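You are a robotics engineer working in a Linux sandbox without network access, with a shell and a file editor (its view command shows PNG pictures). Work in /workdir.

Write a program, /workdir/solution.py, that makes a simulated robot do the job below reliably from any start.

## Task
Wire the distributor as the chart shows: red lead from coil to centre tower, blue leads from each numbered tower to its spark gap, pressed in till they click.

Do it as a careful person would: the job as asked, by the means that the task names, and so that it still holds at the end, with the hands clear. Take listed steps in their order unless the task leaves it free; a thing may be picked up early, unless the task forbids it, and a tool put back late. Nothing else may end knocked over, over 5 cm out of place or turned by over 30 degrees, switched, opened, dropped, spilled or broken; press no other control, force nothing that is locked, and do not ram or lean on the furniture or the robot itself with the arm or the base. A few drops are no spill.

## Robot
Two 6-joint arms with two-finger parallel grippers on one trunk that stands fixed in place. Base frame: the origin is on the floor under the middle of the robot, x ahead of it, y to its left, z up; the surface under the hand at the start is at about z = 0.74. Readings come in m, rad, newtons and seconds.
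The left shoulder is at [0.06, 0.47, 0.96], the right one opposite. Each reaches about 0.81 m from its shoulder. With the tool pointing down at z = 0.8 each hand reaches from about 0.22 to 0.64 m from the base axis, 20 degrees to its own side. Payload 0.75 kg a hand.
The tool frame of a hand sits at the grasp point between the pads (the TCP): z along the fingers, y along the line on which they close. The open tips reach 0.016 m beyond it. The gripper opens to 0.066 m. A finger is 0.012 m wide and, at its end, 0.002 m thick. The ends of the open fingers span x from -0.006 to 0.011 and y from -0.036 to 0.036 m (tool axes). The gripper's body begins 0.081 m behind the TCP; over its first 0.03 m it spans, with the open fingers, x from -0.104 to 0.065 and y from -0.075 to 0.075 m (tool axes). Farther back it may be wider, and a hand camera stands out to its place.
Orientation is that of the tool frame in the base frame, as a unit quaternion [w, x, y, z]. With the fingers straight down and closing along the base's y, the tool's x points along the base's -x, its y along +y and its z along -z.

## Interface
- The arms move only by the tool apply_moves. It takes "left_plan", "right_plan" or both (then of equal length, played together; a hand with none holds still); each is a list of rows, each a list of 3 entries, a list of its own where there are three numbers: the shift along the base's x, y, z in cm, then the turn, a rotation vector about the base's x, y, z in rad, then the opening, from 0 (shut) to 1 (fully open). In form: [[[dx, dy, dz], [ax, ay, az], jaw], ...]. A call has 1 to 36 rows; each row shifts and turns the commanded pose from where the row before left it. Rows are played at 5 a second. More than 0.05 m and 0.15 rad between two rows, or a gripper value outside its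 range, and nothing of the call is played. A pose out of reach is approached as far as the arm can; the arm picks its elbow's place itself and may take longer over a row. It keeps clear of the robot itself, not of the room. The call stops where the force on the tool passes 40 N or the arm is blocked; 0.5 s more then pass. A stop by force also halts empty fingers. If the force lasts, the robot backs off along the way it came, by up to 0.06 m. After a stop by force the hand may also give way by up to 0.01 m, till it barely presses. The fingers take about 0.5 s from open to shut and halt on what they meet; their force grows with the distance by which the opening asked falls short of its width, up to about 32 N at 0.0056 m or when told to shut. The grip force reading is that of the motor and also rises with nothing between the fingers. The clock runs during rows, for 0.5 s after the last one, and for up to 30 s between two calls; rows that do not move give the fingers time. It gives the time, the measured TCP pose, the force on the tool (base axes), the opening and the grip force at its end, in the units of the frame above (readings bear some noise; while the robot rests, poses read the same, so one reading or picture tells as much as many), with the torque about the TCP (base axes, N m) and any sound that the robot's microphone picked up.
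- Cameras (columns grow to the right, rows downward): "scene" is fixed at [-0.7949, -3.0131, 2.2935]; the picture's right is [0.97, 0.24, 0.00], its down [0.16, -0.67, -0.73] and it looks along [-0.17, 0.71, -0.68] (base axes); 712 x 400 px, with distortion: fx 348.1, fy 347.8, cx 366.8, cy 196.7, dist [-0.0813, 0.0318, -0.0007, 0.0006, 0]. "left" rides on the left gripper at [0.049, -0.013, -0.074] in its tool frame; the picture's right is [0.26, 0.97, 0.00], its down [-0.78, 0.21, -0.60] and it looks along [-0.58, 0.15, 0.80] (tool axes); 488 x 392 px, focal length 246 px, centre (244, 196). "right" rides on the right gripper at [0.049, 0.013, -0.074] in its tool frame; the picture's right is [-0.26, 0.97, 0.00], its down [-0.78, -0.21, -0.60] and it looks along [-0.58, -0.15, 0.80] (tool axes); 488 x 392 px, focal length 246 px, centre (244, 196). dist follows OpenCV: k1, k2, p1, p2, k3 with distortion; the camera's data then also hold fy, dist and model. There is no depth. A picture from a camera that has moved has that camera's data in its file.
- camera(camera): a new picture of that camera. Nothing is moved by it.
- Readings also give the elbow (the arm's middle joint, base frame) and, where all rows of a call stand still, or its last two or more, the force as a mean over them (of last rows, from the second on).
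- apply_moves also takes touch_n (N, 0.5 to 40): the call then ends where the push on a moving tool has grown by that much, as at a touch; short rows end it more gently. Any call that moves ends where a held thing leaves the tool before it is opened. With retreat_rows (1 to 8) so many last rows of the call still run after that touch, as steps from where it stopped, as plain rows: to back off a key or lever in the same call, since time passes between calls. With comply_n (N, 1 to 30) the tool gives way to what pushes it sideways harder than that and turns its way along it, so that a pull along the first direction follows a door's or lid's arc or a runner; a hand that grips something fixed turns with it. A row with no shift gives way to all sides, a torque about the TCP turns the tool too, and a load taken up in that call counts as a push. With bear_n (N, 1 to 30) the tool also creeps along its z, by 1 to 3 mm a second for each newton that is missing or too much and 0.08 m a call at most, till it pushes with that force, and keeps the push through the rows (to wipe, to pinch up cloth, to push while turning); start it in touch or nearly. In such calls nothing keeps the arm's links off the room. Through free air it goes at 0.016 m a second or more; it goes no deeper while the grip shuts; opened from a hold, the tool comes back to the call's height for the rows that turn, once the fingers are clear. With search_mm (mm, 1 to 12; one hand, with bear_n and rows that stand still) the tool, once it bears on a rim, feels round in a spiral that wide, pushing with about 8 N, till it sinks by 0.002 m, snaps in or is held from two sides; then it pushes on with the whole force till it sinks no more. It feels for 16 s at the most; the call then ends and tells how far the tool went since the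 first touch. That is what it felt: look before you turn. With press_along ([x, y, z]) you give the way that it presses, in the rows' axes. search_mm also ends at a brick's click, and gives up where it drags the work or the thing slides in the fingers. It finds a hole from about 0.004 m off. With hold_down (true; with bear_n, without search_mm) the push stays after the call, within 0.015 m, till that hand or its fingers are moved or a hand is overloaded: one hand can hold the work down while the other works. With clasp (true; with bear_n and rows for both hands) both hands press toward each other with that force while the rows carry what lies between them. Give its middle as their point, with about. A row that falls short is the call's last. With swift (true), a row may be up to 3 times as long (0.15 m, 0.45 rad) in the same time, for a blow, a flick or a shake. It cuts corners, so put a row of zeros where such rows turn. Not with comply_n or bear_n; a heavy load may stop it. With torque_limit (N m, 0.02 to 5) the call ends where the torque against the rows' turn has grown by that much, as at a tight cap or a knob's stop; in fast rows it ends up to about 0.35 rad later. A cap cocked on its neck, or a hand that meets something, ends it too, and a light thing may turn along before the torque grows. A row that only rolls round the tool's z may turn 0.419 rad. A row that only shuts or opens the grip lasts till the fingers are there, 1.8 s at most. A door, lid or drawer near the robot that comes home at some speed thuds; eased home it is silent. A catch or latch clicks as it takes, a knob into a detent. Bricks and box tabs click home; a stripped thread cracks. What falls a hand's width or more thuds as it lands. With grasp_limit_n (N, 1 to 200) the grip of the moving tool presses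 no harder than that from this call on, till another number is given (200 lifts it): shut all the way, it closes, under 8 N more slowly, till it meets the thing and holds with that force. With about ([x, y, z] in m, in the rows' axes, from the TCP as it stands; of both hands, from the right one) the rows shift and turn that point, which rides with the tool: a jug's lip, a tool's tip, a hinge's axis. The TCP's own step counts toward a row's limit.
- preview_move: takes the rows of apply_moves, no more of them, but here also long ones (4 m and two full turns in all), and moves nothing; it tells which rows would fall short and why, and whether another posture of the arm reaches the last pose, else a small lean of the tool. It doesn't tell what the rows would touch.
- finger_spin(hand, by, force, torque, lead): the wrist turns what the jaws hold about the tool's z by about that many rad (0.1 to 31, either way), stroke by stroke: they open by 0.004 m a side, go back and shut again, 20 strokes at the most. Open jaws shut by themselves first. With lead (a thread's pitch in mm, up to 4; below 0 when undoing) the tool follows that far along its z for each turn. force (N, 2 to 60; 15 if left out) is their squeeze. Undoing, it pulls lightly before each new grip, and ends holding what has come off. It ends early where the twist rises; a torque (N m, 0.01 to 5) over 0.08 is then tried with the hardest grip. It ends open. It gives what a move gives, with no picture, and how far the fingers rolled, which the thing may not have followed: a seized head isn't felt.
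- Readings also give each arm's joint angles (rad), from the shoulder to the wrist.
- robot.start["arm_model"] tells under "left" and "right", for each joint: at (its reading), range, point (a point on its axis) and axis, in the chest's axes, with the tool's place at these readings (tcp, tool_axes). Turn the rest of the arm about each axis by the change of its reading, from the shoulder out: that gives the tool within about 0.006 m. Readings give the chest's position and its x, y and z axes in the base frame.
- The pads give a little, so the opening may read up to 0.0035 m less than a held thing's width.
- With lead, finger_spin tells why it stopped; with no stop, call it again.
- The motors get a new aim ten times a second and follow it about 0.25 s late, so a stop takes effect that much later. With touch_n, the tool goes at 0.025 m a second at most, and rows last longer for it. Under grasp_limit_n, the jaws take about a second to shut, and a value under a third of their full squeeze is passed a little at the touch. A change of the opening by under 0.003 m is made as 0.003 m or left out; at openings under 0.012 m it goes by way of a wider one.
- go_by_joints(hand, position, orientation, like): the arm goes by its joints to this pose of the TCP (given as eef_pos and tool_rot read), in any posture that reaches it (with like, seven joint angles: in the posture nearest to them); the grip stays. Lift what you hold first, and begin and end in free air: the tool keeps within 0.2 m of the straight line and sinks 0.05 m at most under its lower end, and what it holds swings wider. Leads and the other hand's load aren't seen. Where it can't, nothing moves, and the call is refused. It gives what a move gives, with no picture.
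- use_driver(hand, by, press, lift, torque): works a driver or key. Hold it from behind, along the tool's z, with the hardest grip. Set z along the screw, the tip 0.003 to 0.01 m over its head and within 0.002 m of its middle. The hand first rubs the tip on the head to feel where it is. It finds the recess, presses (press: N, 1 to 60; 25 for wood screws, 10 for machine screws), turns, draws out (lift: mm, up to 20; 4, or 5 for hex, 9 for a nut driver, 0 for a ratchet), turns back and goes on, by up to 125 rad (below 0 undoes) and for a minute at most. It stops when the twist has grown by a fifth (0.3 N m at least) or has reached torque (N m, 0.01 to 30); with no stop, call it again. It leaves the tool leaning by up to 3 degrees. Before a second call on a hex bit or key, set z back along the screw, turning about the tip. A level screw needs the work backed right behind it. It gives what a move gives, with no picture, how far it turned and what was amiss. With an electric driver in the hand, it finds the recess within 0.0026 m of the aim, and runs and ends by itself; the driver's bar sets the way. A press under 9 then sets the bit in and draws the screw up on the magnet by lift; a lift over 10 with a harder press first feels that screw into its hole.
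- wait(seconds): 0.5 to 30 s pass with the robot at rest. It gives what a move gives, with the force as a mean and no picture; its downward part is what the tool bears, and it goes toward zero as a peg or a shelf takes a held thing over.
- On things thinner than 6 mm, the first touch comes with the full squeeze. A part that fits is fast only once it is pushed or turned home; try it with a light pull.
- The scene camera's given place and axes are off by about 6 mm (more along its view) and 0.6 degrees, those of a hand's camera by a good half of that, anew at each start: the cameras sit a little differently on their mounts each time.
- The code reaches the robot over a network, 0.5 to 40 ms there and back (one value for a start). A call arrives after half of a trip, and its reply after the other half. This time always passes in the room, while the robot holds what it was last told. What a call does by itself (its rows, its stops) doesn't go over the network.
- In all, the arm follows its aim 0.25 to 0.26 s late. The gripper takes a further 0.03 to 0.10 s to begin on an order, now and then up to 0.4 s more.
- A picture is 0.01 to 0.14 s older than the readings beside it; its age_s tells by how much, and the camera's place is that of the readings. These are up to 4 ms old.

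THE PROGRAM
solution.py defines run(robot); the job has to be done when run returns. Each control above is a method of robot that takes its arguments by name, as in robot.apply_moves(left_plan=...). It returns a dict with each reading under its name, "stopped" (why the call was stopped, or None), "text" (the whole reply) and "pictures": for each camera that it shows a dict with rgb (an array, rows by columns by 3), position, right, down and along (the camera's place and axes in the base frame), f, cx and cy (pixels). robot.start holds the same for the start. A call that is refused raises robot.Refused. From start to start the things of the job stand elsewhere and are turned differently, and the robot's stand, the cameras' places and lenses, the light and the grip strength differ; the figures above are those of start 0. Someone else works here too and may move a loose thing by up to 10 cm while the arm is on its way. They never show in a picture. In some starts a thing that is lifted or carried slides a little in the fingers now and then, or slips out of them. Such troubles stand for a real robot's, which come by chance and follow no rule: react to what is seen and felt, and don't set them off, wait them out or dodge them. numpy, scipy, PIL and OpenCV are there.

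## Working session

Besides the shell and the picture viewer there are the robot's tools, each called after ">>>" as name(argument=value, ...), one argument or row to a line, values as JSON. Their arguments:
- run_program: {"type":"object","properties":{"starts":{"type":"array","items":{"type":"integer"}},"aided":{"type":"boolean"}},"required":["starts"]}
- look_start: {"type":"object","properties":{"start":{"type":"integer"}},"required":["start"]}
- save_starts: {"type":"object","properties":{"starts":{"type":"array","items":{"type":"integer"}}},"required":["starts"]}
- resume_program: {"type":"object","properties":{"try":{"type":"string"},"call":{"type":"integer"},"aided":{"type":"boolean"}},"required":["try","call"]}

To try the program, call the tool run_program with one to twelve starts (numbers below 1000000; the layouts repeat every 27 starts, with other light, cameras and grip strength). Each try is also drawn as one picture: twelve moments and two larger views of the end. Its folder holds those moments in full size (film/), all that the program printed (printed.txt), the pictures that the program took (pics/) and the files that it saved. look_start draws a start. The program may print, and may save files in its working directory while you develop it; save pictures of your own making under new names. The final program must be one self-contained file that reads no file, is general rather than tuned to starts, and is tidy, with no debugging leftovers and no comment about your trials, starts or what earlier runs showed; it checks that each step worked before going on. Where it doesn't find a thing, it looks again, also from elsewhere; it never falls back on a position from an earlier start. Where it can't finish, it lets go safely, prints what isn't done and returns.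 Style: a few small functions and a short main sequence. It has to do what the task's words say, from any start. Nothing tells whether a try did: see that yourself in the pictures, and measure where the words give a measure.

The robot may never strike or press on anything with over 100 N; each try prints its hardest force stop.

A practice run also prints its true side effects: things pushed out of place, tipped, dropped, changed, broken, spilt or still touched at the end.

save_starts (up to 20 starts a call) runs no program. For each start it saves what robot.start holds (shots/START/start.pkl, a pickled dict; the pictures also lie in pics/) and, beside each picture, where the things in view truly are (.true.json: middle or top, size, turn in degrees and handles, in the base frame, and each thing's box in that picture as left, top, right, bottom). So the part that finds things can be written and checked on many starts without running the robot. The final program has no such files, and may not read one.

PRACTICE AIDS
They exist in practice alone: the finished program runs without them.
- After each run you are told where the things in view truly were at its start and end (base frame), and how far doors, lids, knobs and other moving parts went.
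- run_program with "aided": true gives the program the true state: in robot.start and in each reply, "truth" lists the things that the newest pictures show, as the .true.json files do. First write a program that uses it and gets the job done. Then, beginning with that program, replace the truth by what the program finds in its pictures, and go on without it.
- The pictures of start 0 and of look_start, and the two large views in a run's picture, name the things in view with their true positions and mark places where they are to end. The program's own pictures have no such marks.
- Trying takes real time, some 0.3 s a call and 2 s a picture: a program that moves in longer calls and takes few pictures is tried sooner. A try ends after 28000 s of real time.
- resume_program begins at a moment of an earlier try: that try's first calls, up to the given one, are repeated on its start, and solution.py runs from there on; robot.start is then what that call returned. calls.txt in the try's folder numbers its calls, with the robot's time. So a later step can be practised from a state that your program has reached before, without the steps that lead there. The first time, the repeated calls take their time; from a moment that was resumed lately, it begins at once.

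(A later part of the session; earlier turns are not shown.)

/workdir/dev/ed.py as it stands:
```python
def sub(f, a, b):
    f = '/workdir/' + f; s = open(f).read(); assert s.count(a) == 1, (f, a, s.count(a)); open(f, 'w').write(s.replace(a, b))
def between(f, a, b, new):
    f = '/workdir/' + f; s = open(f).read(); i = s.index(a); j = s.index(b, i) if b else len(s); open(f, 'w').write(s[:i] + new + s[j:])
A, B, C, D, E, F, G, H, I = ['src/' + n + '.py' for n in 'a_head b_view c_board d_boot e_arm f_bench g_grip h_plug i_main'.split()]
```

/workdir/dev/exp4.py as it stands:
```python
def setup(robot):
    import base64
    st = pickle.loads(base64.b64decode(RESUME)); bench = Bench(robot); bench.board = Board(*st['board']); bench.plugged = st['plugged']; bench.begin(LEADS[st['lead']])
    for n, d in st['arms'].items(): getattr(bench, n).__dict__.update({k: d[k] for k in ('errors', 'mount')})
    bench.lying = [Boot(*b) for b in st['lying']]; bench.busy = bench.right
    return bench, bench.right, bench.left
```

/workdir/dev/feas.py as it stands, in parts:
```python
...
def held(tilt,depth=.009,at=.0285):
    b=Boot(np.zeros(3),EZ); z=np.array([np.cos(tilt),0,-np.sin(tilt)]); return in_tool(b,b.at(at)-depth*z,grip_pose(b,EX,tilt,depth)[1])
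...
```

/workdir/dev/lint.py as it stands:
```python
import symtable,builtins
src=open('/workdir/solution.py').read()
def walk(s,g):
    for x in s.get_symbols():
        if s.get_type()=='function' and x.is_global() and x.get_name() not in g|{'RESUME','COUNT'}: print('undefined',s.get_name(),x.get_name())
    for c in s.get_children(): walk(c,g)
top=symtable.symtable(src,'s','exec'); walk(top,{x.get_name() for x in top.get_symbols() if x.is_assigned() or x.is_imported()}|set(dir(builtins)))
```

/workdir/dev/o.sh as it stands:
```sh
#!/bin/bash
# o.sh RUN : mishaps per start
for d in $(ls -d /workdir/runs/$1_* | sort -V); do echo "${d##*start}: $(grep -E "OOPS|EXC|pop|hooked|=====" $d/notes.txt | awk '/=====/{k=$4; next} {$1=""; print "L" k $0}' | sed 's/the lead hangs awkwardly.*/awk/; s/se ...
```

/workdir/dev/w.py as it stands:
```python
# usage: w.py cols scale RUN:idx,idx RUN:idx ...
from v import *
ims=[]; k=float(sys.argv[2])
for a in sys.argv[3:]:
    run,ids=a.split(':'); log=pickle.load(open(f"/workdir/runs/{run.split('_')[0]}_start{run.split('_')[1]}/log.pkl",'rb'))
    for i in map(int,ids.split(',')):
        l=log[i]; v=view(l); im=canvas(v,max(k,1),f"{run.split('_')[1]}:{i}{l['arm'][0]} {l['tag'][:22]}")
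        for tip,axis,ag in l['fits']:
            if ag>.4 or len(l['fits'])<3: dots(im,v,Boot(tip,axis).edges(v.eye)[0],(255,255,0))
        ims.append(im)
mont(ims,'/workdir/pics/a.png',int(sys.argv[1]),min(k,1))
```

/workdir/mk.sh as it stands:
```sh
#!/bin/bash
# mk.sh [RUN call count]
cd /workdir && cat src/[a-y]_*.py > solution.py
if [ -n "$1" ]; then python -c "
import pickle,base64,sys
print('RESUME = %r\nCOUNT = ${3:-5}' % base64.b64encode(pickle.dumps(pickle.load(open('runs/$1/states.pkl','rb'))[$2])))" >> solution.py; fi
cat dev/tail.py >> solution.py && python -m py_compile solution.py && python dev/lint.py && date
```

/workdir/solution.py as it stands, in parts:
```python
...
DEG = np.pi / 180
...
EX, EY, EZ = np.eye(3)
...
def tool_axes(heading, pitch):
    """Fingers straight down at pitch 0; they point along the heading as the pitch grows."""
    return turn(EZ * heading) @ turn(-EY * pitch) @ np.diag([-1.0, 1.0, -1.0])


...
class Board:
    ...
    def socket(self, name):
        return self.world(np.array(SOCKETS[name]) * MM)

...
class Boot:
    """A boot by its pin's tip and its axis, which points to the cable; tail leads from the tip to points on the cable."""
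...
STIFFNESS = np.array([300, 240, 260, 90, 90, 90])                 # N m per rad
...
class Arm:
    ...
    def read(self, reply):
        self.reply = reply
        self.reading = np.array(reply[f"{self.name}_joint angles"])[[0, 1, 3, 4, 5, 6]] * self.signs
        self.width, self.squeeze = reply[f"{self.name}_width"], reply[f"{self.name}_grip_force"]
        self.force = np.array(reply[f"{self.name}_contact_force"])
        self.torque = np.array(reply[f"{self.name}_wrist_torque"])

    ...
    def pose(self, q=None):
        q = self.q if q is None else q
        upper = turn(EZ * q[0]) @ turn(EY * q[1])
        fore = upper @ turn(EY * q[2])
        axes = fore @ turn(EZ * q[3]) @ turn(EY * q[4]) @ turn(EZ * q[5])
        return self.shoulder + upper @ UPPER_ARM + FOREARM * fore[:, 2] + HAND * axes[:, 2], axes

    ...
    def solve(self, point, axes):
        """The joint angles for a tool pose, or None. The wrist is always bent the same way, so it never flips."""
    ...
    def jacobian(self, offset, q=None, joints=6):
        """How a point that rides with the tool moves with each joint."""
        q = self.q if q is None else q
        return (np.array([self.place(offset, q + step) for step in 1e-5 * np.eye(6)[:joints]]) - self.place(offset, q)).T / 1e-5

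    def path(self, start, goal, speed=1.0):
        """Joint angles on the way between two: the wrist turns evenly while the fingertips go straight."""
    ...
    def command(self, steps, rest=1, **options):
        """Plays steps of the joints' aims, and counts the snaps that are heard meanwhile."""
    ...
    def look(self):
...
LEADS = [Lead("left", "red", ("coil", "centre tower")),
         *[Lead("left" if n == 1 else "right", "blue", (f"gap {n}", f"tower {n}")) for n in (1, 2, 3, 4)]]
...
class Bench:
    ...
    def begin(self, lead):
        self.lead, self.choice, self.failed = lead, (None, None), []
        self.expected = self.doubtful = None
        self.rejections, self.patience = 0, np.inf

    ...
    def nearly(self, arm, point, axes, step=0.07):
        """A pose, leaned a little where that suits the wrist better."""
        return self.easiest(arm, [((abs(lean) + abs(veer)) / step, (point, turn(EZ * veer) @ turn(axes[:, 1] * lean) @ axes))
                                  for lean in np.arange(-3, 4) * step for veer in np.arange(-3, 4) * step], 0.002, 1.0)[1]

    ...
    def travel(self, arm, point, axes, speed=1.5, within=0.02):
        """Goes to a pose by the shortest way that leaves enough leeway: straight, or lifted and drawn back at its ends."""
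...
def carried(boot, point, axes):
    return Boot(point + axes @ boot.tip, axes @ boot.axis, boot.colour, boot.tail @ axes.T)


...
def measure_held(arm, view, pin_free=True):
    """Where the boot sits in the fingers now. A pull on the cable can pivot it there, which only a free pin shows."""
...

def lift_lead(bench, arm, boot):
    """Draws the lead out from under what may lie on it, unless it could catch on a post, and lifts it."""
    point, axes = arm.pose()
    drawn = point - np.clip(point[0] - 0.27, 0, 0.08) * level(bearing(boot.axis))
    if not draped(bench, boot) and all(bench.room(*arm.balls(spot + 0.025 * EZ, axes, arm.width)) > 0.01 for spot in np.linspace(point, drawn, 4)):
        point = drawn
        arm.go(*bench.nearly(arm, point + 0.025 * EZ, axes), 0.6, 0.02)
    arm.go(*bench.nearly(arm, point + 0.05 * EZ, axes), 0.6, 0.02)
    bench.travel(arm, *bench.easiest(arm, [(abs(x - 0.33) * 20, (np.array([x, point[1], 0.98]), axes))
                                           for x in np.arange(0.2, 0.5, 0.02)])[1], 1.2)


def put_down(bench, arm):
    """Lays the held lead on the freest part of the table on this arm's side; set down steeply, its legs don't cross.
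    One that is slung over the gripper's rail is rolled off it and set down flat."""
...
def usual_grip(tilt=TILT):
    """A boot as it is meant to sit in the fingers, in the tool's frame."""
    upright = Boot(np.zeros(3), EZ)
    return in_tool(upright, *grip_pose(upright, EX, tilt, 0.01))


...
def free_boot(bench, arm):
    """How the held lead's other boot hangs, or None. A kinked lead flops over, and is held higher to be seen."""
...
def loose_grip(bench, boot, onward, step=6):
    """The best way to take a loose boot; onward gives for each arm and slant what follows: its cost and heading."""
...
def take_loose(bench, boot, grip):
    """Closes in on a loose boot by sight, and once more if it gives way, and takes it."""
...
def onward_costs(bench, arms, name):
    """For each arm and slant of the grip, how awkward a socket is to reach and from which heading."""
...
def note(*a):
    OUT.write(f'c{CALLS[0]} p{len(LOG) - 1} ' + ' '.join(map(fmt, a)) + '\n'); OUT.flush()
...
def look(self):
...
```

View /workdir/pics/a.png

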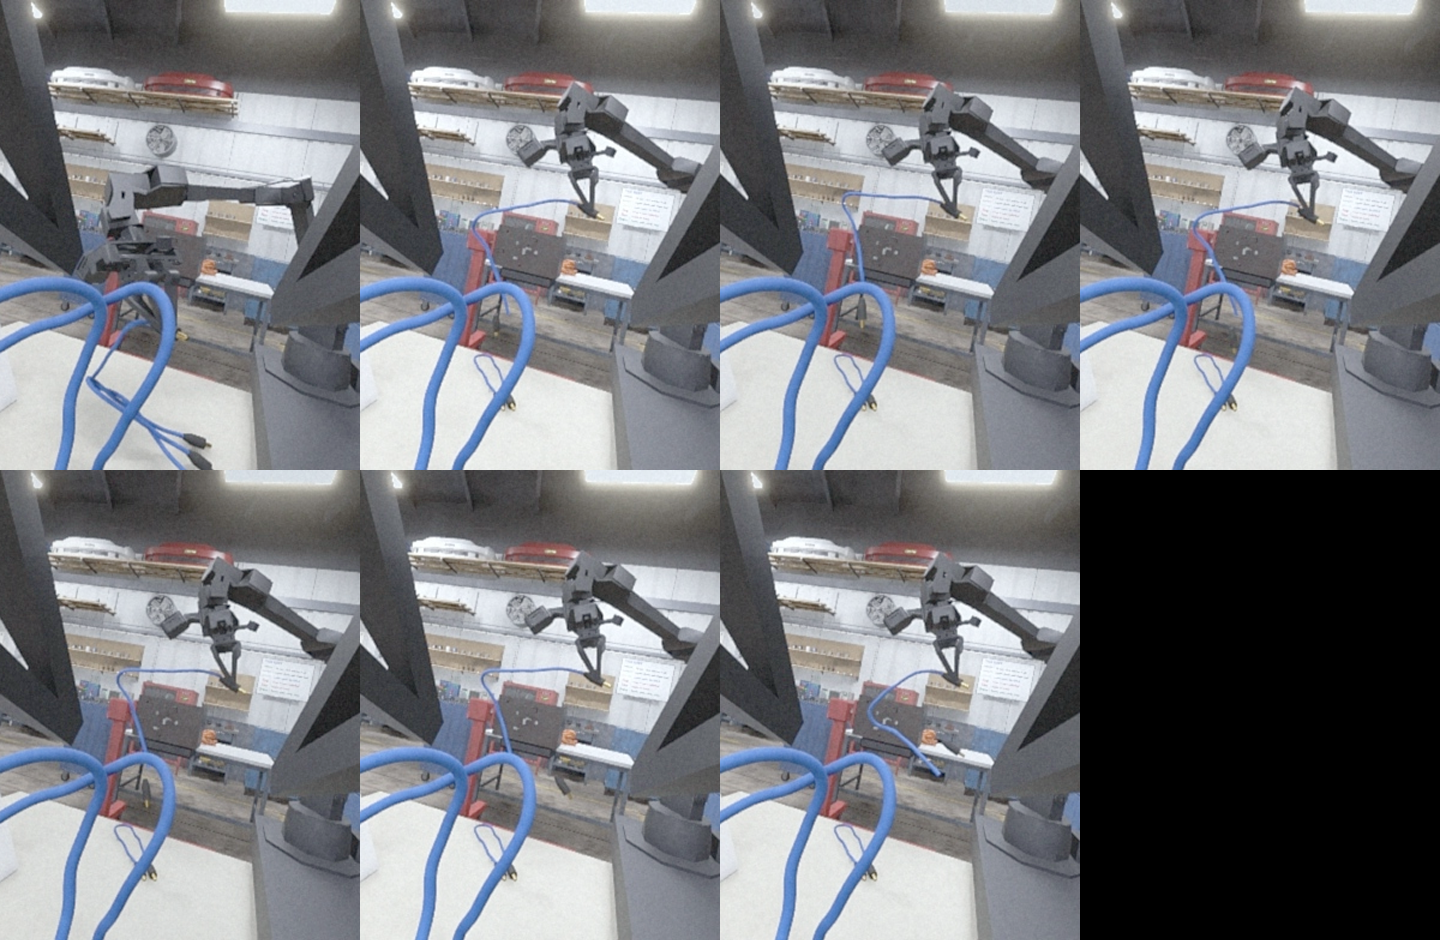

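```bash
cd /workdir && python3 - <<'E'
import sys; sys.path.insert(0,'dev')
from ed import *
sub(G,"def lift_lead(bench, arm, boot):","def lift_lead(bench, arm, boot, crossed):")
sub(G,'''unless it could catch on a post, and lifts it."""''','''unless it could catch on a post, and lifts it;
    one that lay across another is lifted so high that the other slides off."""''')
sub(G,'''for x in np.arange(0.2, 0.5, 0.02)])[1], 1.2)
''','''for x in np.arange(0.2, 0.5, 0.02)])[1], 1.2)
    if crossed:
        aloft = np.array([0.33, bench.board.origin[1] + 0.32 * arm.side, 1.17])
        bench.travel(arm, *bench.nearly(arm, aloft, tool_axes(0, -25 * DEG)))
''')
sub(I,"lift_lead(bench, arm, boot)","lift_lead(bench, arm, boot, lie.crossed)")
E
cat > dev/e60.py <<'E'
def _run(robot):
    bench, arm, eye = setup(robot); arm.opening = 0; arm.held = usual_grip(38 * DEG); arm.held.colour = 'blue'
    measure_held(arm, arm.look()); bench.side = -1
    lift_lead(bench, arm, carried(arm.held, *arm.pose()), True); free_boot(bench, arm); put_down(bench, arm)
    name = 'centre tower'; bench.plugged = tuple(n for n in bench.plugged if n != name); bench.begin(LEADS[0])
    boot = Boot(bench.board.socket(name) - 0.011 * EZ, EZ, 'red')
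    grip = loose_grip(bench, boot, onward_costs(bench, [arm], name)); take_loose(bench, boot, grip)
    def z():
        arm.look(); return [round(t['centre'][2] * 1000 - 901, 1) for t in TRUTH[0] if 'boot' in t['name'] and np.hypot(*(np.array(t['centre']) - boot.tip)[:2]) < .012]
    for dz in [-.003] * 10 + [.003] * 22 + [-.003] * 22:
        arm.command([np.r_[np.linalg.solve(arm.jacobian(arm.held.tip)[:, :3], dz * EZ), 0, 0, 0]]); note(z(), round(arm.force[2]), re.findall('heard: (.*)', arm.reply['text']))
E
./mk.sh 050_start60 521; cat dev/exp4.py dev/e60.py >> solution.py
```

```text
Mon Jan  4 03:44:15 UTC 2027
```

>>> resume_program(
  try="050_start60",
  call=537,
  aided=true,
)

```text
start 60: the program ran to its end; ended at 1003 s after 45 calls; force stops 1, the hardest at 41 N; side effects: wj lead b is still touched; picture: runs/056_start60/film.png
truly, at the start (base frame, m): red ignition lead middle [0.336, 0.341, 0.744]; lead boot middle [0.23, 0.328, 0.748], turned -71.0 degrees; lead boot middle [0.244, 0.286, 0.748], turned -71.0 degrees; blue ignition lead middle [0.465, 0.527, 0.744]; lead boot middle [0.348, 0.486, 0.748], turned -61.0 degrees; lead boot middle [0.369, 0.447, 0.748], turned -61.0 degrees; blue ignition lead middle [0.371, -0.19, 0.749]; lead boot middle [0.267, -0.124, 0.749], turned -112.0 degrees; lead boot middle [0.251, -0.157, 0.749], turned -113.0 degrees; blue ignition lead middle [0.377, -0.218, 0.748]; lead boot middle [0.251, -0.201, 0.75], turned -90.0 degrees; lead boot middle [0.26, -0.267, 0.749], turned -77.0 degrees; blue ignition lead middle [0.449, -0.415, 0.744]; lead boot middle [0.331, -0.376, 0.748], turned -98.0 degrees; lead boot middle [0.325, -0.42, 0.748], turned -98.0 degrees
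truly, at the end (base frame, m): red ignition lead middle [0.436, 0.153, 1.003]; lead boot middle [0.43, 0.205, 0.898], turned -144.0 degrees; lead boot middle [0.43, 0.101, 0.903], turned -142.0 degrees; blue ignition lead middle [0.366, 0.112, 0.975]; lead boot middle [0.454, 0.124, 0.895], turned -83.0 degrees; lead boot middle [0.318, 0.115, 0.831], turned -121.0 degrees; blue ignition lead middle [0.416, -0.322, 0.755]; lead boot middle [0.289, -0.319, 0.751], turned -83.0 degrees; lead boot middle [0.303, -0.37, 0.749], turned -78.0 degrees; blue ignition lead middle [0.404, -0.426, 0.744]; lead boot middle [0.414, -0.304, 0.748], turned -175.0 degrees; lead boot middle [0.383, -0.304, 0.748], turned 180.0 degrees; blue ignition lead middle [0.338, 0.088, 0.974]; lead boot middle [0.318, 0.062, 0.831], turned -45.0 degrees; lead boot middle [0.406, 0.124, 0.895], turned -61.0 degrees; wiring chart middle [0.675, -0.009, 0.873], turned -89.0 degrees
Trouble('the right arm did not get through its move (stopped in row 2 (right hand): the force on the tool passed its limit at 41 N (the readings are f
```

```bash
cd /workdir/dev; grep -v "seen\|refound" ../runs/056_start60/notes.txt | cut -d' ' -f3- | cut -c1-100 | tr '\n' ';'
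```

```text
free [   4.  -85. -111.] [-0.   -0.32  0.95];take r [ 49.  13. 164.] [0. 0. 1.] cost 1.37 h 89 0.00 38 28 ();held [ 2.7 -0.9  5.3] [-0.787 -0.01  -0.616] 15.40;(3.00) 5 ();(3.00) 5 ();(3.00) 8 ();(2.00) 10 ();(2.00) 13 ();(2.00) 15 ();(2.00) 18 ();!! False (stopped in row 2 (right hand): the force on the tool passed its limit at 41 N ; the comman;EXC Trouble('the right arm did not get through its move (stopped in row 2 (right hand): the force on;
```

```bash
cd /workdir && python3 - <<'E'
s=open('dev/e60.py').read(); i=s.index('    for dz in')
open('dev/e60.py','w').write(s[:i]+'''    start = arm.q
    for most, n in ((30, 16), (-30, 40), (30, 40)):
        for _ in range(n):
            step = arm.jacobian(arm.held.tip).T @ np.r_[0.6 * arm.force[:2], np.clip(arm.force[2] - most, -2, 2)] / STIFFNESS
            step[3:] += 0.3 * (start - arm.q)[3:]
            arm.command([step]); h = re.findall('heard: (.*)', arm.reply['text']); note(*z(), round(arm.force[2]), *h)
            if 'pop' in h: break
''')
E
./mk.sh 050_start60 521; cat dev/exp4.py dev/e60.py >> solution.py
```

```text
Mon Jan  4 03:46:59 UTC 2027
```

>>> resume_program(
  try="050_start60",
  call=537,
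  aided=true,
)

```text
start 60: the program ran to its end; ended at 1045 s after 133 calls; force stops 0; side effects: wj lead b is still touched; picture: runs/057_start60/film.png
truly, at the start (base frame, m): red ignition lead middle [0.336, 0.341, 0.744]; lead boot middle [0.23, 0.328, 0.748], turned -71.0 degrees; lead boot middle [0.244, 0.286, 0.748], turned -71.0 degrees; blue ignition lead middle [0.465, 0.527, 0.744]; lead boot middle [0.348, 0.486, 0.748], turned -61.0 degrees; lead boot middle [0.369, 0.447, 0.748], turned -61.0 degrees; blue ignition lead middle [0.371, -0.19, 0.749]; lead boot middle [0.267, -0.124, 0.749], turned -112.0 degrees; lead boot middle [0.251, -0.157, 0.749], turned -113.0 degrees; blue ignition lead middle [0.377, -0.218, 0.748]; lead boot middle [0.251, -0.201, 0.75], turned -90.0 degrees; lead boot middle [0.26, -0.267, 0.749], turned -77.0 degrees; blue ignition lead middle [0.449, -0.415, 0.744]; lead boot middle [0.331, -0.376, 0.748], turned -98.0 degrees; lead boot middle [0.325, -0.42, 0.748], turned -98.0 degrees
truly, at the end (base frame, m): red ignition lead middle [0.436, 0.153, 1.004]; lead boot middle [0.43, 0.205, 0.898], turned -144.0 degrees; lead boot middle [0.43, 0.101, 0.905], turned -140.0 degrees; blue ignition lead middle [0.366, 0.112, 0.975]; lead boot middle [0.454, 0.124, 0.895], turned -83.0 degrees; lead boot middle [0.318, 0.115, 0.831], turned -121.0 degrees; blue ignition lead middle [0.412, -0.338, 0.754]; lead boot middle [0.289, -0.318, 0.75], turned -88.0 degrees; lead boot middle [0.291, -0.373, 0.749], turned -84.0 degrees; blue ignition lead middle [0.409, -0.361, 0.745]; lead boot middle [0.429, -0.243, 0.75], turned -13.0 degrees; lead boot middle [0.377, -0.245, 0.748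], turned 19.0 degrees; blue ignition lead middle [0.338, 0.088, 0.974]; lead boot middle [0.318, 0.062, 0.831], turned -45.0 degrees; lead boot middle [0.406, 0.124, 0.895], turned -61.0 degrees; wiring chart middle [0.675, -0.009, 0.873], turned -89.0 degrees
Trouble('the right arm did not get through its move (stopped in row 2 (right hand): the arm was blocked; the commanded pose is now the measured one)')
```

```bash
cd /workdir/dev; grep -v "seen\|refound" ../runs/057_start60/notes.txt | cut -d' ' -f3- | cut -c1-100 | sed 's/\.00//' | tr '\n' ';'
```

```text
free [  11.  -81. -110.] [ 0.03 -0.3   0.96];take r [ 49.  13. 164.] [0. 0. 1.] cost 1.37 h 89 0 38 28 ();held [ 3.  -1.4  5.4] [-0.787  0.03  -0.616] 15.40;3 4;3 7;2 13;2 13;2 16;2 18;2 20;1 20;1 23;1 27;0 28;0 29;0 31;0 32;0 29;0 27;0 27;0 25;0 28;0 26;0 21;0 23;0 19;0 15;0 13;0 12;0 10;0 9;0 7;0 3;0 0;0 0;0 -4;0 -6;0 -6;0 -4;0 -3;0 -6;0 -8;0 -11;0 -12;0 -12;0 -16;1 -16;1 -16;1 -19;1 -18;2 -20;3 -23;3 -19;4 -21;!! False (stopped in row 2 (right hand): the arm was blocked; the commanded pose is now the measured;EXC Trouble('the right arm did not get through its move (stopped in row 2 (right hand): the arm was ;
```

```bash
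cd /workdir && sed -i 's/np.array(\[0.33, bench.board.origin\[1\] + 0.32 \* arm.side, 1.17\])/np.array([0.3, bench.board.origin[1] + 0.31 * arm.side, 1.16])/' src/g_grip.py && grep -n "aloft =" src/g_grip.py && ./mk.sh
```

```text
213:        aloft = np.array([0.3, bench.board.origin[1] + 0.31 * arm.side, 1.16])
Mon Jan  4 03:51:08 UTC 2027
```

>>> run_program(
  starts=[87,114,117,144,62,172,82,56,61,92],
  aided=true,
)

```text
start 87: the program ran to its end; ended at 1297 s after 761 calls; force stops 0; side effects: none; picture: runs/058_start87/film.png
truly, at the start (base frame, m): red ignition lead middle [0.336, 0.341, 0.744]; lead boot middle [0.23, 0.328, 0.748], turned -71.0 degrees; lead boot middle [0.244, 0.286, 0.748], turned -71.0 degrees; blue ignition lead middle [0.465, 0.527, 0.744]; lead boot middle [0.348, 0.486, 0.748], turned -61.0 degrees; lead boot middle [0.369, 0.447, 0.748], turned -61.0 degrees; blue ignition lead middle [0.371, -0.19, 0.749]; lead boot middle [0.267, -0.124, 0.749], turned -112.0 degrees; lead boot middle [0.251, -0.157, 0.749], turned -113.0 degrees; blue ignition lead middle [0.377, -0.218, 0.748]; lead boot middle [0.251, -0.201, 0.75], turned -90.0 degrees; lead boot middle [0.26, -0.267, 0.749], turned -77.0 degrees; blue ignition lead middle [0.449, -0.415, 0.744]; lead boot middle [0.331, -0.376, 0.748], turned -98.0 degrees; lead boot middle [0.325, -0.42, 0.748], turned -98.0 degrees; wiring chart middle [0.675, -0.009, 0.873], turned -89.0 degrees
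truly, at the end (base frame, m): red ignition lead middle [0.452, 0.149, 0.99]; lead boot middle [0.43, 0.1, 0.901], turned -98.0 degrees; lead boot middle [0.43, 0.204, 0.898], turned 176.0 degrees; blue ignition lead middle [0.358, 0.093, 0.965]; lead boot middle [0.454, 0.124, 0.895], turned -91.0 degrees; lead boot middle [0.318, 0.115, 0.831], turned -126.0 degrees; blue ignition lead middle [0.367, 0.043, 0.974]; lead boot middle [0.318, 0.009, 0.831], turned -46.0 degrees; lead boot middle [0.454, 0.076, 0.895], turned -44.0 degrees; blue ignition lead middle [0.351, -0.003, 0.976]; lead boot middle [0.406, 0.076, 0.895], turned -153.0 degrees; lead boot middle [0.318, -0.044, 0.831], turned -152.0 degrees; blue ignition lead middle [0.365, 0.06, 0.96]; lead boot middle [0.318, 0.062, 0.831], turned -45.0 degrees; lead boot middle [0.406, 0.124, 0.895], turned -109.0 degrees
All five leads are in.

start 114: the program ran to its end; ended at 1198 s after 724 calls; force stops 0; side effects: none; picture: runs/058_start114/film.png
truly, at the start (base frame, m): red ignition lead middle [0.336, 0.341, 0.744]; lead boot middle [0.23, 0.328, 0.748], turned -71.0 degrees; lead boot middle [0.244, 0.286, 0.748], turned -71.0 degrees; blue ignition lead middle [0.465, 0.527, 0.744]; lead boot middle [0.348, 0.486, 0.748], turned -61.0 degrees; lead boot middle [0.369, 0.447, 0.748], turned -61.0 degrees; blue ignition lead middle [0.371, -0.19, 0.749]; lead boot middle [0.267, -0.124, 0.749], turned -112.0 degrees; lead boot middle [0.251, -0.157, 0.749], turned -113.0 degrees; blue ignition lead middle [0.377, -0.218, 0.748]; lead boot middle [0.251, -0.201, 0.75], turned -90.0 degrees; lead boot middle [0.26, -0.267, 0.749], turned -77.0 degrees; blue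 ignition lead middle [0.449, -0.415, 0.744]; lead boot middle [0.331, -0.376, 0.748], turned -98.0 degrees; lead boot middle [0.325, -0.42, 0.748], turned -98.0 degrees; wiring chart middle [0.675, -0.009, 0.873], turned -89.0 degrees
truly, at the end (base frame, m): red ignition lead middle [0.434, 0.151, 1.002]; lead boot middle [0.43, 0.205, 0.898], turned -145.0 degrees; lead boot middle [0.43, 0.1, 0.901], turned -127.0 degrees; blue ignition lead middle [0.359, 0.095, 0.964]; lead boot middle [0.454, 0.124, 0.895], turned -79.0 degrees; lead boot middle [0.318, 0.115, 0.831], turned -116.0 degrees; blue ignition lead middle [0.369, 0.045, 0.974]; lead boot middle [0.318, 0.009, 0.831], turned -49.0 degrees; lead boot middle [0.454, 0.076, 0.895], turned -41.0 degrees; blue ignition lead middle [0.347, 0.004, 0.976]; lead boot middle [0.318, -0.044, 0.831], turned 25.0 degrees; lead boot middle [0.406, 0.076, 0.895], turned 24.0 degrees; blue ignition lead middle [0.365, 0.06, 0.961]; lead boot middle [0.319, 0.062, 0.831], turned -50.0 degrees; lead boot middle [0.405, 0.125, 0.895], turned -84.0 degrees
All five leads are in.

start 117: the program ran to its end; ended at 1550 s after 879 calls; force stops 0; side effects: none; picture: runs/058_start117/film.png
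truly, at the start (base frame, m): red ignition lead middle [0.283, 0.31, 0.744]; blue ignition lead middle [0.457, 0.426, 0.744]; lead boot middle [0.373, 0.517, 0.748], turned -127.0 degrees; lead boot middle [0.346, 0.482, 0.748], turned -127.0 degrees; blue ignition lead middle [0.314, 0.007, 0.793]; blue ignition lead middle [0.363, -0.159, 0.744]; lead boot middle [0.24, -0.178, 0.748], turned -71.0 degrees; lead boot middle [0.254, -0.22, 0.748], turned -71.0 degrees; blue ignition lead middle [0.416, -0.377, 0.744]; lead boot middle [0.306, -0.319, 0.748], turned -108.0 degrees; lead boot middle [0.293, -0.361, 0.748], turned -108.0 degrees
truly, at the end (base frame, m): red ignition lead middle [0.472, 0.192, 0.978]; lead boot middle [0.43, 0.15, 0.901], turned -103.0 degrees; lead boot middle [0.43, 0.254, 0.898], turned 170.0 degrees; blue ignition lead middle [0.367, 0.154, 0.973]; lead boot middle [0.454, 0.174, 0.895], turned -74.0 degrees; lead boot middle [0.318, 0.165, 0.831], turned -119.0 degrees; blue ignition lead middle [0.362, 0.115, 0.901]; lead boot middle [0.406, 0.126, 0.895], turned -170.0 degrees; lead boot middle [0.318, 0.007, 0.831], turned 129.0 degrees; blue ignition lead middle [0.387, 0.157, 0.952]; lead boot middle [0.318, 0.112, 0.831], turned -45.0 degrees; lead boot middle [0.405, 0.174, 0.895], turned -144.0 degrees; blue ignition lead middle [0.366, 0.09, 0.976]; lead boot middle [0.318, 0.059, 0.831], turned -5.0 degrees; lead boot middle [0.453, 0.126, 0.895], turned -18.0 degrees
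All five leads are in.

start 144: the program ran to its end; ended at 1477 s after 820 calls; force stops 0; side effects: none; picture: runs/058_start144/film.png
truly, at the start (base frame, m): red ignition lead middle [0.283, 0.31, 0.744]; lead boot middle [0.201, 0.277, 0.748], turned -82.0 degrees; lead boot middle [0.207, 0.233, 0.748], turned -81.0 degrees; blue ignition lead middle [0.457, 0.426, 0.744]; lead boot middle [0.373, 0.517, 0.748], turned -127.0 degrees; lead boot middle [0.346, 0.482, 0.748], turned -127.0 degrees; blue ignition lead middle [0.314, 0.007, 0.793]; lead boot middle [0.214, 0.003, 0.749], turned -68.0 degrees; lead boot middle [0.225, -0.037, 0.75], turned -77.0 degrees; blue ignition lead middle [0.363, -0.159, 0.744]; lead boot middle [0.24, -0.178, 0.748], turned -71.0 degrees; lead boot middle [0.254, -0.22, 0.748], turned -71.0 degrees; blue ignition lead middle [0.416, -0.377, 0.744]; lead boot middle [0.306, -0.319, 0.748], turned -108.0 degrees; lead boot middle [0.293, -0.361, 0.748], turned -108.0 degrees; wiring chart middle [0.691, 0.212, 0.873], turned -98.0 degrees
truly, at the end (base frame, m): red ignition lead middle [0.466, 0.193, 0.982]; lead boot middle [0.43, 0.149, 0.901], turned -109.0 degrees; lead boot middle [0.43, 0.255, 0.898], turned 171.0 degrees; blue ignition lead middle [0.38, 0.142, 0.973]; lead boot middle [0.454, 0.174, 0.895], turned -126.0 degrees; lead boot middle [0.319, 0.165, 0.831], turned -160.0 degrees; blue ignition lead middle [0.318, 0.021, 0.781]; lead boot middle [0.203, -0.005, 0.751], turned -65.0 degrees; lead boot middle [0.269, -0.084, 0.751], turned -48.0 degrees; blue ignition lead middle [0.35, 0.116, 0.965]; lead boot middle [0.318, 0.112, 0.831], turned -49.0 degrees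; lead boot middle [0.406, 0.174, 0.895], turned -100.0 degrees; blue ignition lead middle [0.375, 0.024, 0.915]; lead boot middle [0.318, 0.059, 0.831], turned -47.0 degrees; lead boot middle [0.367, 0.046, 0.778], turned -43.0 degrees
Stopped: the lead from the gap 3 to the tower 3 won't go in
Not wired: tower 3, tower 4, gap 4

start 62: the program ran to its end; ended at 2635 s after 1568 calls; force stops 7, the hardest at 48 N; side effects: wj lead is still touched; picture: runs/058_start62/film.png
truly, at the start (base frame, m): red ignition lead middle [0.447, 0.319, 0.745]; lead boot middle [0.356, 0.347, 0.748], turned -116.0 degrees; lead boot middle [0.336, 0.312, 0.748], turned -114.0 degrees; blue ignition lead middle [0.418, 0.454, 0.744]; lead boot middle [0.312, 0.519, 0.748], turned -111.0 degrees; lead boot middle [0.296, 0.478, 0.748], turned -111.0 degrees; blue ignition lead middle [0.456, -0.055, 0.746]; lead boot middle [0.346, -0.01, 0.75], turned 61.0 degrees; lead boot middle [0.336, -0.035, 0.748], turned 86.0 degrees; blue ignition lead middle [0.495, -0.153, 0.744]; lead boot middle [0.371, -0.159, 0.748], turned -77.0 degrees; lead boot middle [0.381, -0.202, 0.748], turned -77.0 degrees; blue ignition lead middle [0.532, -0.224, 0.744]; lead boot middle [0.418, -0.272, 0.748], turned -57.0 degrees; lead boot middle [0.441, -0.309, 0.748], turned -57.0 degrees
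truly, at the end (base frame, m): red ignition lead middle [0.556, 0.199, 0.99]; lead boot middle [0.531, 0.15, 0.901], turned -93.0 degrees; lead boot middle [0.53, 0.255, 0.898], turned -171.0 degrees; blue ignition lead middle [0.54, 0.17, 0.91]; lead boot middle [0.419, 0.165, 0.831], turned -156.0 degrees; lead boot middle [0.554, 0.174, 0.895], turned -130.0 degrees; blue ignition lead middle [0.46, 0.126, 0.958]; lead boot middle [0.554, 0.126, 0.895], turned 147.0 degrees; lead boot middle [0.418, 0.058, 0.831], turned 139.0 degrees; blue ignition lead middle [0.442, 0.184, 0.976]; lead boot middle [0.458, 0.14, 0.843], turned -24.0 degrees; lead boot middle [0.505, 0.174, 0.895], turned -35.0 degrees; blue ignition lead middle [0.316, 0.108, 0.903]; lead boot middle [0.241, 0.118, 0.755], turned 1.0 degrees; lead boot middle [0.417, 0.112, 0.832], turned -13.0 degrees; wiring chart middle [0.76, 0.007, 0.873], turned -96.0 degrees
RuntimeError('budget')

start 172: the program ran to its end; ended at 1451 s after 841 calls; force stops 4, the hardest at 48 N; side effects: none; picture: runs/058_start172/film.png
truly, at the start (base frame, m): red ignition lead middle [0.394, 0.331, 0.744]; lead boot middle [0.313, 0.385, 0.748], turned -128.0 degrees; lead boot middle [0.286, 0.35, 0.748], turned -127.0 degrees; blue ignition lead middle [0.515, 0.425, 0.745]; lead boot middle [0.397, 0.461, 0.748], turned -99.0 degrees; lead boot middle [0.392, 0.421, 0.749], turned -95.0 degrees; blue ignition lead middle [0.416, -0.067, 0.744]; lead boot middle [0.292, -0.049, 0.748], turned -84.0 degrees; lead boot middle [0.296, -0.093, 0.748], turned -84.0 degrees; blue ignition lead middle [0.514, -0.227, 0.744]; lead boot middle [0.392, -0.202, 0.748], turned -91.0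 degrees; lead boot middle [0.391, -0.246, 0.748], turned -91.0 degrees; blue ignition lead middle [0.506, -0.315, 0.744]; lead boot middle [0.383, -0.296, 0.748], turned -89.0 degrees; lead boot middle [0.384, -0.34, 0.748], turned -89.0 degrees
truly, at the end (base frame, m): red ignition lead middle [0.504, 0.193, 0.99]; lead boot middle [0.48, 0.15, 0.901], turned -104.0 degrees; lead boot middle [0.48, 0.254, 0.898], turned 176.0 degrees; blue ignition lead middle [0.42, 0.136, 0.964]; lead boot middle [0.503, 0.174, 0.895], turned -54.0 degrees; lead boot middle [0.368, 0.165, 0.831], turned -81.0 degrees; blue ignition lead middle [0.421, 0.087, 0.976]; lead boot middle [0.368, 0.059, 0.831], turned -9.0 degrees; lead boot middle [0.503, 0.125, 0.896], turned -26.0 degrees; blue ignition lead middle [0.406, 0.112, 0.962]; lead boot middle [0.368, 0.112, 0.831], turned -52.0 degrees; lead boot middle [0.456, 0.174, 0.895], turned -103.0 degrees; blue ignition lead middle [0.397, 0.055, 0.976]; lead boot middle [0.368, 0.006, 0.831], turned 12.0 degrees; lead boot middle [0.456, 0.126, 0.895], turned 5.0 degrees
All five leads are in.

start 82: the program ran to its end; ended at 1946 s after 1091 calls; force stops 0; side effects: none; picture: runs/058_start82/film.png
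truly, at the start (base frame, m): red ignition lead middle [0.476, 0.228, 0.744]; lead boot middle [0.377, 0.269, 0.748], turned -101.0 degrees; lead boot middle [0.369, 0.226, 0.748], turned -101.0 degrees; blue ignition lead middle [0.357, 0.259, 0.75]; lead boot middle [0.247, 0.222, 0.748], turned -76.0 degrees; lead boot middle [0.258, 0.179, 0.748], turned -75.0 degrees; blue ignition lead middle [0.356, -0.158, 0.778]; lead boot middle [0.263, -0.213, 0.749], turned -55.0 degrees; lead boot middle [0.285, -0.25, 0.75], turned -59.0 degrees; blue ignition lead middle [0.461, -0.28, 0.744]; lead boot middle [0.343, -0.319, 0.748], turned -61.0 degrees; lead boot middle [0.364, -0.358, 0.748], turned -61.0 degrees; blue ignition lead middle [0.506, -0.437, 0.744]; lead boot middle [0.382, -0.422, 0.748], turned -87.0 degrees; lead boot middle [0.385, -0.466, 0.748], turned -87.0 degrees; wiring chart middle [0.706, 0.064, 0.873], turned -90.0 degrees
truly, at the end (base frame, m): red ignition lead middle [0.486, 0.05, 1.002]; lead boot middle [0.48, 0.105, 0.898], turned -150.0 degrees; lead boot middle [0.48, 0.0, 0.901], turned -138.0 degrees; blue ignition lead middle [0.432, -0.001, 0.974]; lead boot middle [0.504, 0.024, 0.895], turned -120.0 degrees; lead boot middle [0.368, 0.014, 0.831], turned -125.0 degrees; blue ignition lead middle [0.383, -0.098, 0.969]; lead boot middle [0.368, -0.144, 0.831], turned -41.0 degrees; lead boot middle [0.456, -0.024, 0.895], turned 2.0 degrees; blue ignition lead middle [0.398, -0.032, 0.967]; lead boot middle [0.368, -0.038, 0.831], turned -56.0 degrees; lead boot middle [0.455, 0.024, 0.895], turned -106.0 degrees; blue ignition lead middle [0.416, -0.056, 0.975]; lead boot middle [0.368, -0.091, 0.831], turned -21.0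 degrees; lead boot middle [0.504, -0.024, 0.895], turned -17.0 degrees
All five leads are in.

start 56: the program ran to its end; ended at 1335 s after 774 calls; force stops 1, the hardest at 50 N; side effects: none; picture: runs/058_start56/film.png
truly, at the start (base frame, m): red ignition lead middle [0.464, 0.357, 0.744]; lead boot middle [0.357, 0.362, 0.748], turned -80.0 degrees; lead boot middle [0.365, 0.318, 0.748], turned -80.0 degrees; blue ignition lead middle [0.341, 0.532, 0.744]; lead boot middle [0.225, 0.487, 0.748], turned -58.0 degrees; lead boot middle [0.248, 0.449, 0.748], turned -58.0 degrees; blue ignition lead middle [0.437, -0.144, 0.746]; lead boot middle [0.311, -0.147, 0.748], turned -77.0 degrees; lead boot middle [0.331, -0.213, 0.755], turned -67.0 degrees; blue ignition lead middle [0.319, -0.19, 0.744]; blue ignition lead middle [0.444, -0.36, 0.744]; lead boot middle [0.32, -0.372, 0.748], turned -74.0 degrees; lead boot middle [0.332, -0.414, 0.748], turned -74.0 degrees; wiring chart middle [0.629, -0.031, 0.873], turned -92.0 degrees
truly, at the end (base frame, m): red ignition lead middle [0.446, 0.15, 0.993]; lead boot middle [0.43, 0.1, 0.901], turned -83.0 degrees; lead boot middle [0.43, 0.204, 0.898], turned -167.0 degrees; blue ignition lead middle [0.357, 0.094, 0.965]; lead boot middle [0.453, 0.124, 0.895], turned -91.0 degrees; lead boot middle [0.318, 0.115, 0.831], turned -130.0 degrees; blue ignition lead middle [0.343, 0.012, 0.972]; lead boot middle [0.318, -0.044, 0.831], turned -50.0 degrees; lead boot middle [0.406, 0.076, 0.895], turned -41.0 degrees; blue ignition lead middle [0.368, 0.045, 0.974]; lead boot middle [0.318, 0.009, 0.831], turned -47.0 degrees; lead boot middle [0.454, 0.076, 0.895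], turned -38.0 degrees; blue ignition lead middle [0.367, 0.059, 0.96]; lead boot middle [0.319, 0.062, 0.831], turned -51.0 degrees; lead boot middle [0.406, 0.124, 0.895], turned -106.0 degrees
All five leads are in.

start 61: the program ran to its end; ended at 1140 s after 735 calls; force stops 0; side effects: none; picture: runs/058_start61/film.png
truly, at the start (base frame, m): red ignition lead middle [0.325, 0.287, 0.747]; lead boot middle [0.26, 0.26, 0.748], turned -108.0 degrees; lead boot middle [0.285, 0.2, 0.748], turned -99.0 degrees; blue ignition lead middle [0.508, 0.418, 0.744]; lead boot middle [0.384, 0.431, 0.748], turned -86.0 degrees; lead boot middle [0.387, 0.388, 0.748], turned -86.0 degrees; blue ignition lead middle [0.409, -0.151, 0.744]; lead boot middle [0.29, -0.116, 0.748], turned -96.0 degrees; lead boot middle [0.285, -0.16, 0.748], turned -96.0 degrees; blue ignition lead middle [0.381, -0.254, 0.744]; lead boot middle [0.266, -0.207, 0.748], turned -102.0 degrees; lead boot middle [0.257, -0.25, 0.748], turned -102.0 degrees; blue ignition lead middle [0.401, -0.438, 0.744]; lead boot middle [0.305, -0.36, 0.748], turned -119.0 degrees; lead boot middle [0.284, -0.398, 0.748], turned -119.0 degrees; wiring chart middle [0.698, 0.183, 0.873], turned -92.0 degrees
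truly, at the end (base frame, m): red ignition lead middle [0.521, 0.152, 0.962]; lead boot middle [0.481, 0.1, 0.901], turned -98.0 degrees; lead boot middle [0.48, 0.204, 0.898], turned -169.0 degrees; blue ignition lead middle [0.429, 0.078, 0.945]; lead boot middle [0.369, 0.115, 0.831], turned -83.0 degrees; lead boot middle [0.503, 0.125, 0.896], turned -124.0 degrees; blue ignition lead middle [0.396, 0.005, 0.976]; lead boot middle [0.368, -0.044, 0.831], turned 19.0 degrees; lead boot middle [0.456, 0.076, 0.895], turned 14.0 degrees; blue ignition lead middle [0.412, 0.053, 0.958]; lead boot middle [0.369, 0.062, 0.831], turned -50.0 degrees; lead boot middle [0.456, 0.124, 0.895], turned -103.0 degrees; blue ignition lead middle [0.417, 0.041, 0.976]; lead boot middle [0.368, 0.009, 0.831], turned -10.0 degrees; lead boot middle [0.504, 0.076, 0.895], turned -12.0 degrees
All five leads are in.

start 92: the program ran to its end; ended at 3294 s after 1227 calls; force stops 2, the hardest at 63 N; side effects: none; picture: runs/058_start92/film.png
truly, at the start (base frame, m): red ignition lead middle [0.376, 0.285, 0.744]; lead boot middle [0.282, 0.267, 0.748], turned -80.0 degrees; lead boot middle [0.287, 0.225, 0.748], turned -79.0 degrees; blue ignition lead middle [0.388, 0.413, 0.744]; lead boot middle [0.265, 0.428, 0.748], turned -87.0 degrees; lead boot middle [0.267, 0.384, 0.748], turned -87.0 degrees; blue ignition lead middle [0.421, -0.104, 0.745]; lead boot middle [0.294, -0.105, 0.748], turned -67.0 degrees; lead boot middle [0.311, -0.146, 0.748], turned -67.0 degrees; blue ignition lead middle [0.387, -0.291, 0.744]; lead boot middle [0.282, -0.225, 0.748], turned -112.0 degrees; lead boot middle [0.265, -0.266, 0.748], turned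 -112.0 degrees; blue ignition lead middle [0.482, -0.42, 0.744]; lead boot middle [0.37, -0.368, 0.748], turned -105.0 degrees; lead boot middle [0.359, -0.41, 0.748], turned -105.0 degrees; wiring chart middle [0.682, -0.029, 0.873], turned -82.0 degrees
truly, at the end (base frame, m): red ignition lead middle [0.508, 0.15, 0.987]; lead boot middle [0.48, 0.204, 0.898], turned 177.0 degrees; blue ignition lead middle [0.4, 0.095, 0.961]; lead boot middle [0.503, 0.124, 0.895], turned -129.0 degrees; lead boot middle [0.369, 0.115, 0.832], turned -150.0 degrees; blue ignition lead middle [0.427, -0.177, 0.744]; lead boot middle [0.319, -0.117, 0.749], turned -93.0 degrees; lead boot middle [0.306, -0.166, 0.748], turned -92.0 degrees; blue ignition lead middle [0.432, -0.006, 0.853]; lead boot middle [0.369, 0.061, 0.832], turned -62.0 degrees; lead boot middle [0.401, 0.086, 0.765], turned -118.0 degrees; blue ignition lead middle [0.482, -0.42, 0.744]; lead boot middle [0.37, -0.368, 0.748], turned -105.0 degrees; lead boot middle [0.359, -0.41, 0.748], turned -105.0 degrees
Stopped: the lead from the gap 2 to the tower 2 won't go in
Not wired: tower 2, tower 3, tower 4, gap 3, gap 4
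```

```bash
cd /workdir; W=60 dev/o.sh 058 | cut -c1-700; for s in 87 114 117 144 62 172 82 56 61 92; do echo -n "# $s "; awk '/===== 1 3/{f=1} /===== 2 /{f=0} f' runs/058_start$s/notes.txt | grep -E "entry|hooked| out |stopped" | cut -d' ' -f3- | sed 's/  */ /g; s/\[ /[/; s/\. / /g; s/\.\]/]/; s/.*limit at/STOP/; s/; the c.*//; s/entry tower 1 cost//; s/ out 0.* \[\(.*\)\] .*/\1/' | head -16 | tr '\n' ';'; echo; done
```

```text
56: L3 p156 right arm stop 1st/put_down/go;
61: 
62: L0 p13 left arm stop fetch/pick_up/go;L0 p23 awk;L1 p119 boot did not snap into the tower 1 2nd/plug/push_hom;L1 p137 boot did not snap into the tower 1 resume/plug/push_;L1 p155 boot did not snap into the tower 1 resume/plug/push_;L2 p235 there is no room for the left hand 2nd/draw_out/need;L2 p237 there is no room for the left hand 2nd/draw_out/need;L4 p349 no blue lead can be taken fetch;L4 p365 boot in the fingers can't be made out fetch/clear_bo;L4 p381 no blue lead can be taken fetch;L4 p395 something is in the right hand's way fetch/clear_boa;L4 p411 no blue lead can be taken fetch;L4 p425 boot in the fingers can't be made out fetch/clear_bo;L4 p441 no blue lead can be taken fetch
82: L1 p119 hk;L2 p129 awk;L4 p246 awk;L4 p256 awk;L4 p265 awk;L4 p270 boot is not where it was expected fetch/pick_up/refi;L4 p274 boot is not where it was expected fetch/pick_up/refi;L4 p279 boot is not where it was expected fetch/pick_up/refi;L4 p317 something is in the right hand's way 2nd/take_loose/;
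87: L4 p195 awk;
92: L2 p124 there is no boot between the fingers 2nd/take_loose/;L2 p153 free boot for the tower 2 can't be found 2nd;L2 p181 free boot for the tower 2 can't be found 2nd;L2 p209 free boot for the tower 2 can't be found 2nd;L2 p234 there is no room for the left hand 2nd/take_loose/ne;L2 p235 hk;L2 p235 hk;L2 p243 there is no room for the left hand 2nd/take_loose/ne;L2 p244 hk;L2 p244 hk;L2 p269 left arm stop 2nd/take_loose/travel/go;L2 p296 left arm stop 2nd/take_loose/travel;L2 p323 something is in the left hand's way 2nd/take_loose/t;L2 p351 there is no room for the left hand 2nd/take_loose/ne;L2 p381 free boot for the tower 2 can't be found 2nd;L2 p410 free boot for the tower 2 can't be f
114: 
117: L2 p106 awk;L3 p160 awk;
144: L3 p144 boot is not where it was expected fetch/pick_up/refi;L3 p203 there is no boot between the fingers 2nd/take_loose/;L3 p206 there is no room for the left hand 2nd/draw_out/need;L3 p209 there is no room for the left hand 2nd/draw_out/need;L3 p214 there is no room for the right hand 2nd/take_loose/n;L3 p217 there is no room for the left hand 2nd/draw_out/need;L3 p219 there is no room for the left hand 2nd/draw_out/need;L3 p224 something is in the right hand's way 2nd/take_loose/;L3 p230 there is no room for the right hand 2nd/take_loose/n;L3 p236 something is in the right hand's way 2nd/take_loose/;L3 p239 there is no room for the left hand 2nd/draw_out/need;L3 p243 something is in 
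172: L1 p67 left arm stop 1st/put_down/go;L1 p77 left arm stop 1st/put_down/go;
# 87  2.66 h -30 w -30;-1 -1 4;0 -1 5;-1 -2 5;-0 -2 3;1 0 1;1 -3 2;0 -2 2;1 -3 2;1 -2 2;0 -3 1;-0 -3 2;
# 114  2.85 h -30 w -30;0 -0 5;0 -1 6;-0 -1 4;-0 -2 3;1 3 -0;1 -3 2;1 -2 1;0 -3 2;1 -2 2;0 -3 1;1 -2 2;
# 117  6.24 h -27 w -27;-1 0 4;-2 -1 4;-1 -1 3;0 -3 3;2 -0 0;1 -3 2;1 -2 2;1 -2 3;0 -3 1;0 -3 2;0 -3 1;
# 144  7.86 h -25 w -25;-0 0 4;-1 -1 4;-1 -0 4;-0 -2 5;0 -3 2;1 -3 2;1 -2 3;0 -2 2;1 -3 2;-0 -2 2;-1 -2 3;
# 62  12.57 h -15 w -15;STOP 44 N ;STOP 42 N ;STOP 44 N ;STOP 44 N ;STOP 42 N ;STOP 41 N ;-0 1 5;1 1 4;-0 2 5;1 1 4;-2 -2 -1;-0 -2 4;0 -1 3;-0 -1 2;-0 -2 3;
# 172  8.32 h -24 w -24;0 1 5;-1 -0 3;-1 -2 5;-1 -2 4;0 -3 2;0 -3 2;1 -3 2;1 -2 3;0 -3 3;-0 -3 3;-0 -4 2;
# 82  2.75 h -30 w -30;-0 -3 6;-2 -2 6;-1 -1 6;0 -3 7;2 -3 6;hooked 0.08 0 [0 -8 10] 0.67 4;-1 4 0;1 -3 1;1 -4 1;2 -4 0;1 -3 2;2 -4 2;2 -4 1;2 -4 1;
# 56  2.88 h -30 w -30;-0 -2 4;-1 -1 5;-1 -2 4;1 -3 4;2 -1 2;0 -4 2;1 -2 2;1 -4 3;0 -4 2;-0 -3 3;1 -3 1;
# 61  6.34 h -30 w -30;-1 -0 5;-0 -1 5;-1 -2 5;-2 -2 3;-0 -2 3;1 -3 2;1 -4 3;-1 -3 3;-0 -3 2;0 -2 2;1 -2 2;
# 92  5.11 h -29 w -29;0 -2 5;-0 -1 4;-1 -1 4;1 -1 4;1 -2 2;1 -3 3;1 -2 3;2 -2 2;2 -3 3;1 -2 2;1 -2 2;
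```

```bash
cd /workdir && awk '{p=substr($2,2)+0} p>=100 && p<=126' runs/058_start92/notes.txt | grep -E "free|plan|take|refound|OOPS|way" | cut -c1-150; awk '{p=substr($2,2)+0} p>=144 && p<=207' runs/058_start144/notes.txt | grep -E "chosen|free|plan|take|refound|OOPS|draw" | cut -c1-150; cd dev; python3 w.py 4 1 058_92:120,123,124,125 058_144:199,202,203,204
```

```text
c341 p102 free [  7. -72. -92.] [-0.   -0.27  0.96]
c341 p102 plan gap 2 41 cost 11.54 [ -91. -107.   65.] [ 0.54 -0.01  0.84]
c389 p120 take l [-51. -91.  77.] [0.25 0.15 0.96] cost 16.70 h -31 -0.14 30 28 ((31.00 14.00 94.00) (43.00 17.00 142.00))
c391 p121 refound [-51. -91.  77.] [0.27 0.14 0.95] 0.96 [1. 1. 0.]
c393 p122 refound [-50. -92.  77.] [0.28 0.14 0.95] 0.96 [1. 1. 1.]
c396 p123 refound [-50. -90.  77.] [0.29 0.19 0.94] 0.92 [1. 2. 1.]
c401 p124 OOPS there is no boot between the fingers second_end/take_loose/shut_on/measure_held
c447 p144 OOPS the boot is not where it was expected fetch/pick_up/refind
c469 p148 chosen blue [ 0.31  -0.314  0.747] 38
c490 p154 free [ 35. -66. -95.] [ 0.11 -0.22  0.97]
c490 p154 plan gap 3 45 cost 4.15 [   8. -100.   41.] [ 0.23 -0.08  0.97]
c594 p199 take r [-137. -216.   11.] [ 0.45 -0.03  0.89] cost 1.32 h 81 -0.05 38 28 ((48.00 -2.00 96.00) (72.00 -2.00 144.00))
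c605 p203 OOPS there is no boot between the fingers second_end/take_loose/shut_on/measure_held
c625 p206 draw left 111.31 -77 ((-203.00 -144.00 15.00) (-65.00 -106.00 -14.00) (-99.00 -155.00 83.00) (-41.00 -160.00 83.00) (6.00 -126.00 83.00) (6.
c626 p206 OOPS there is no room for the left hand second_end/draw_out/need_room
```

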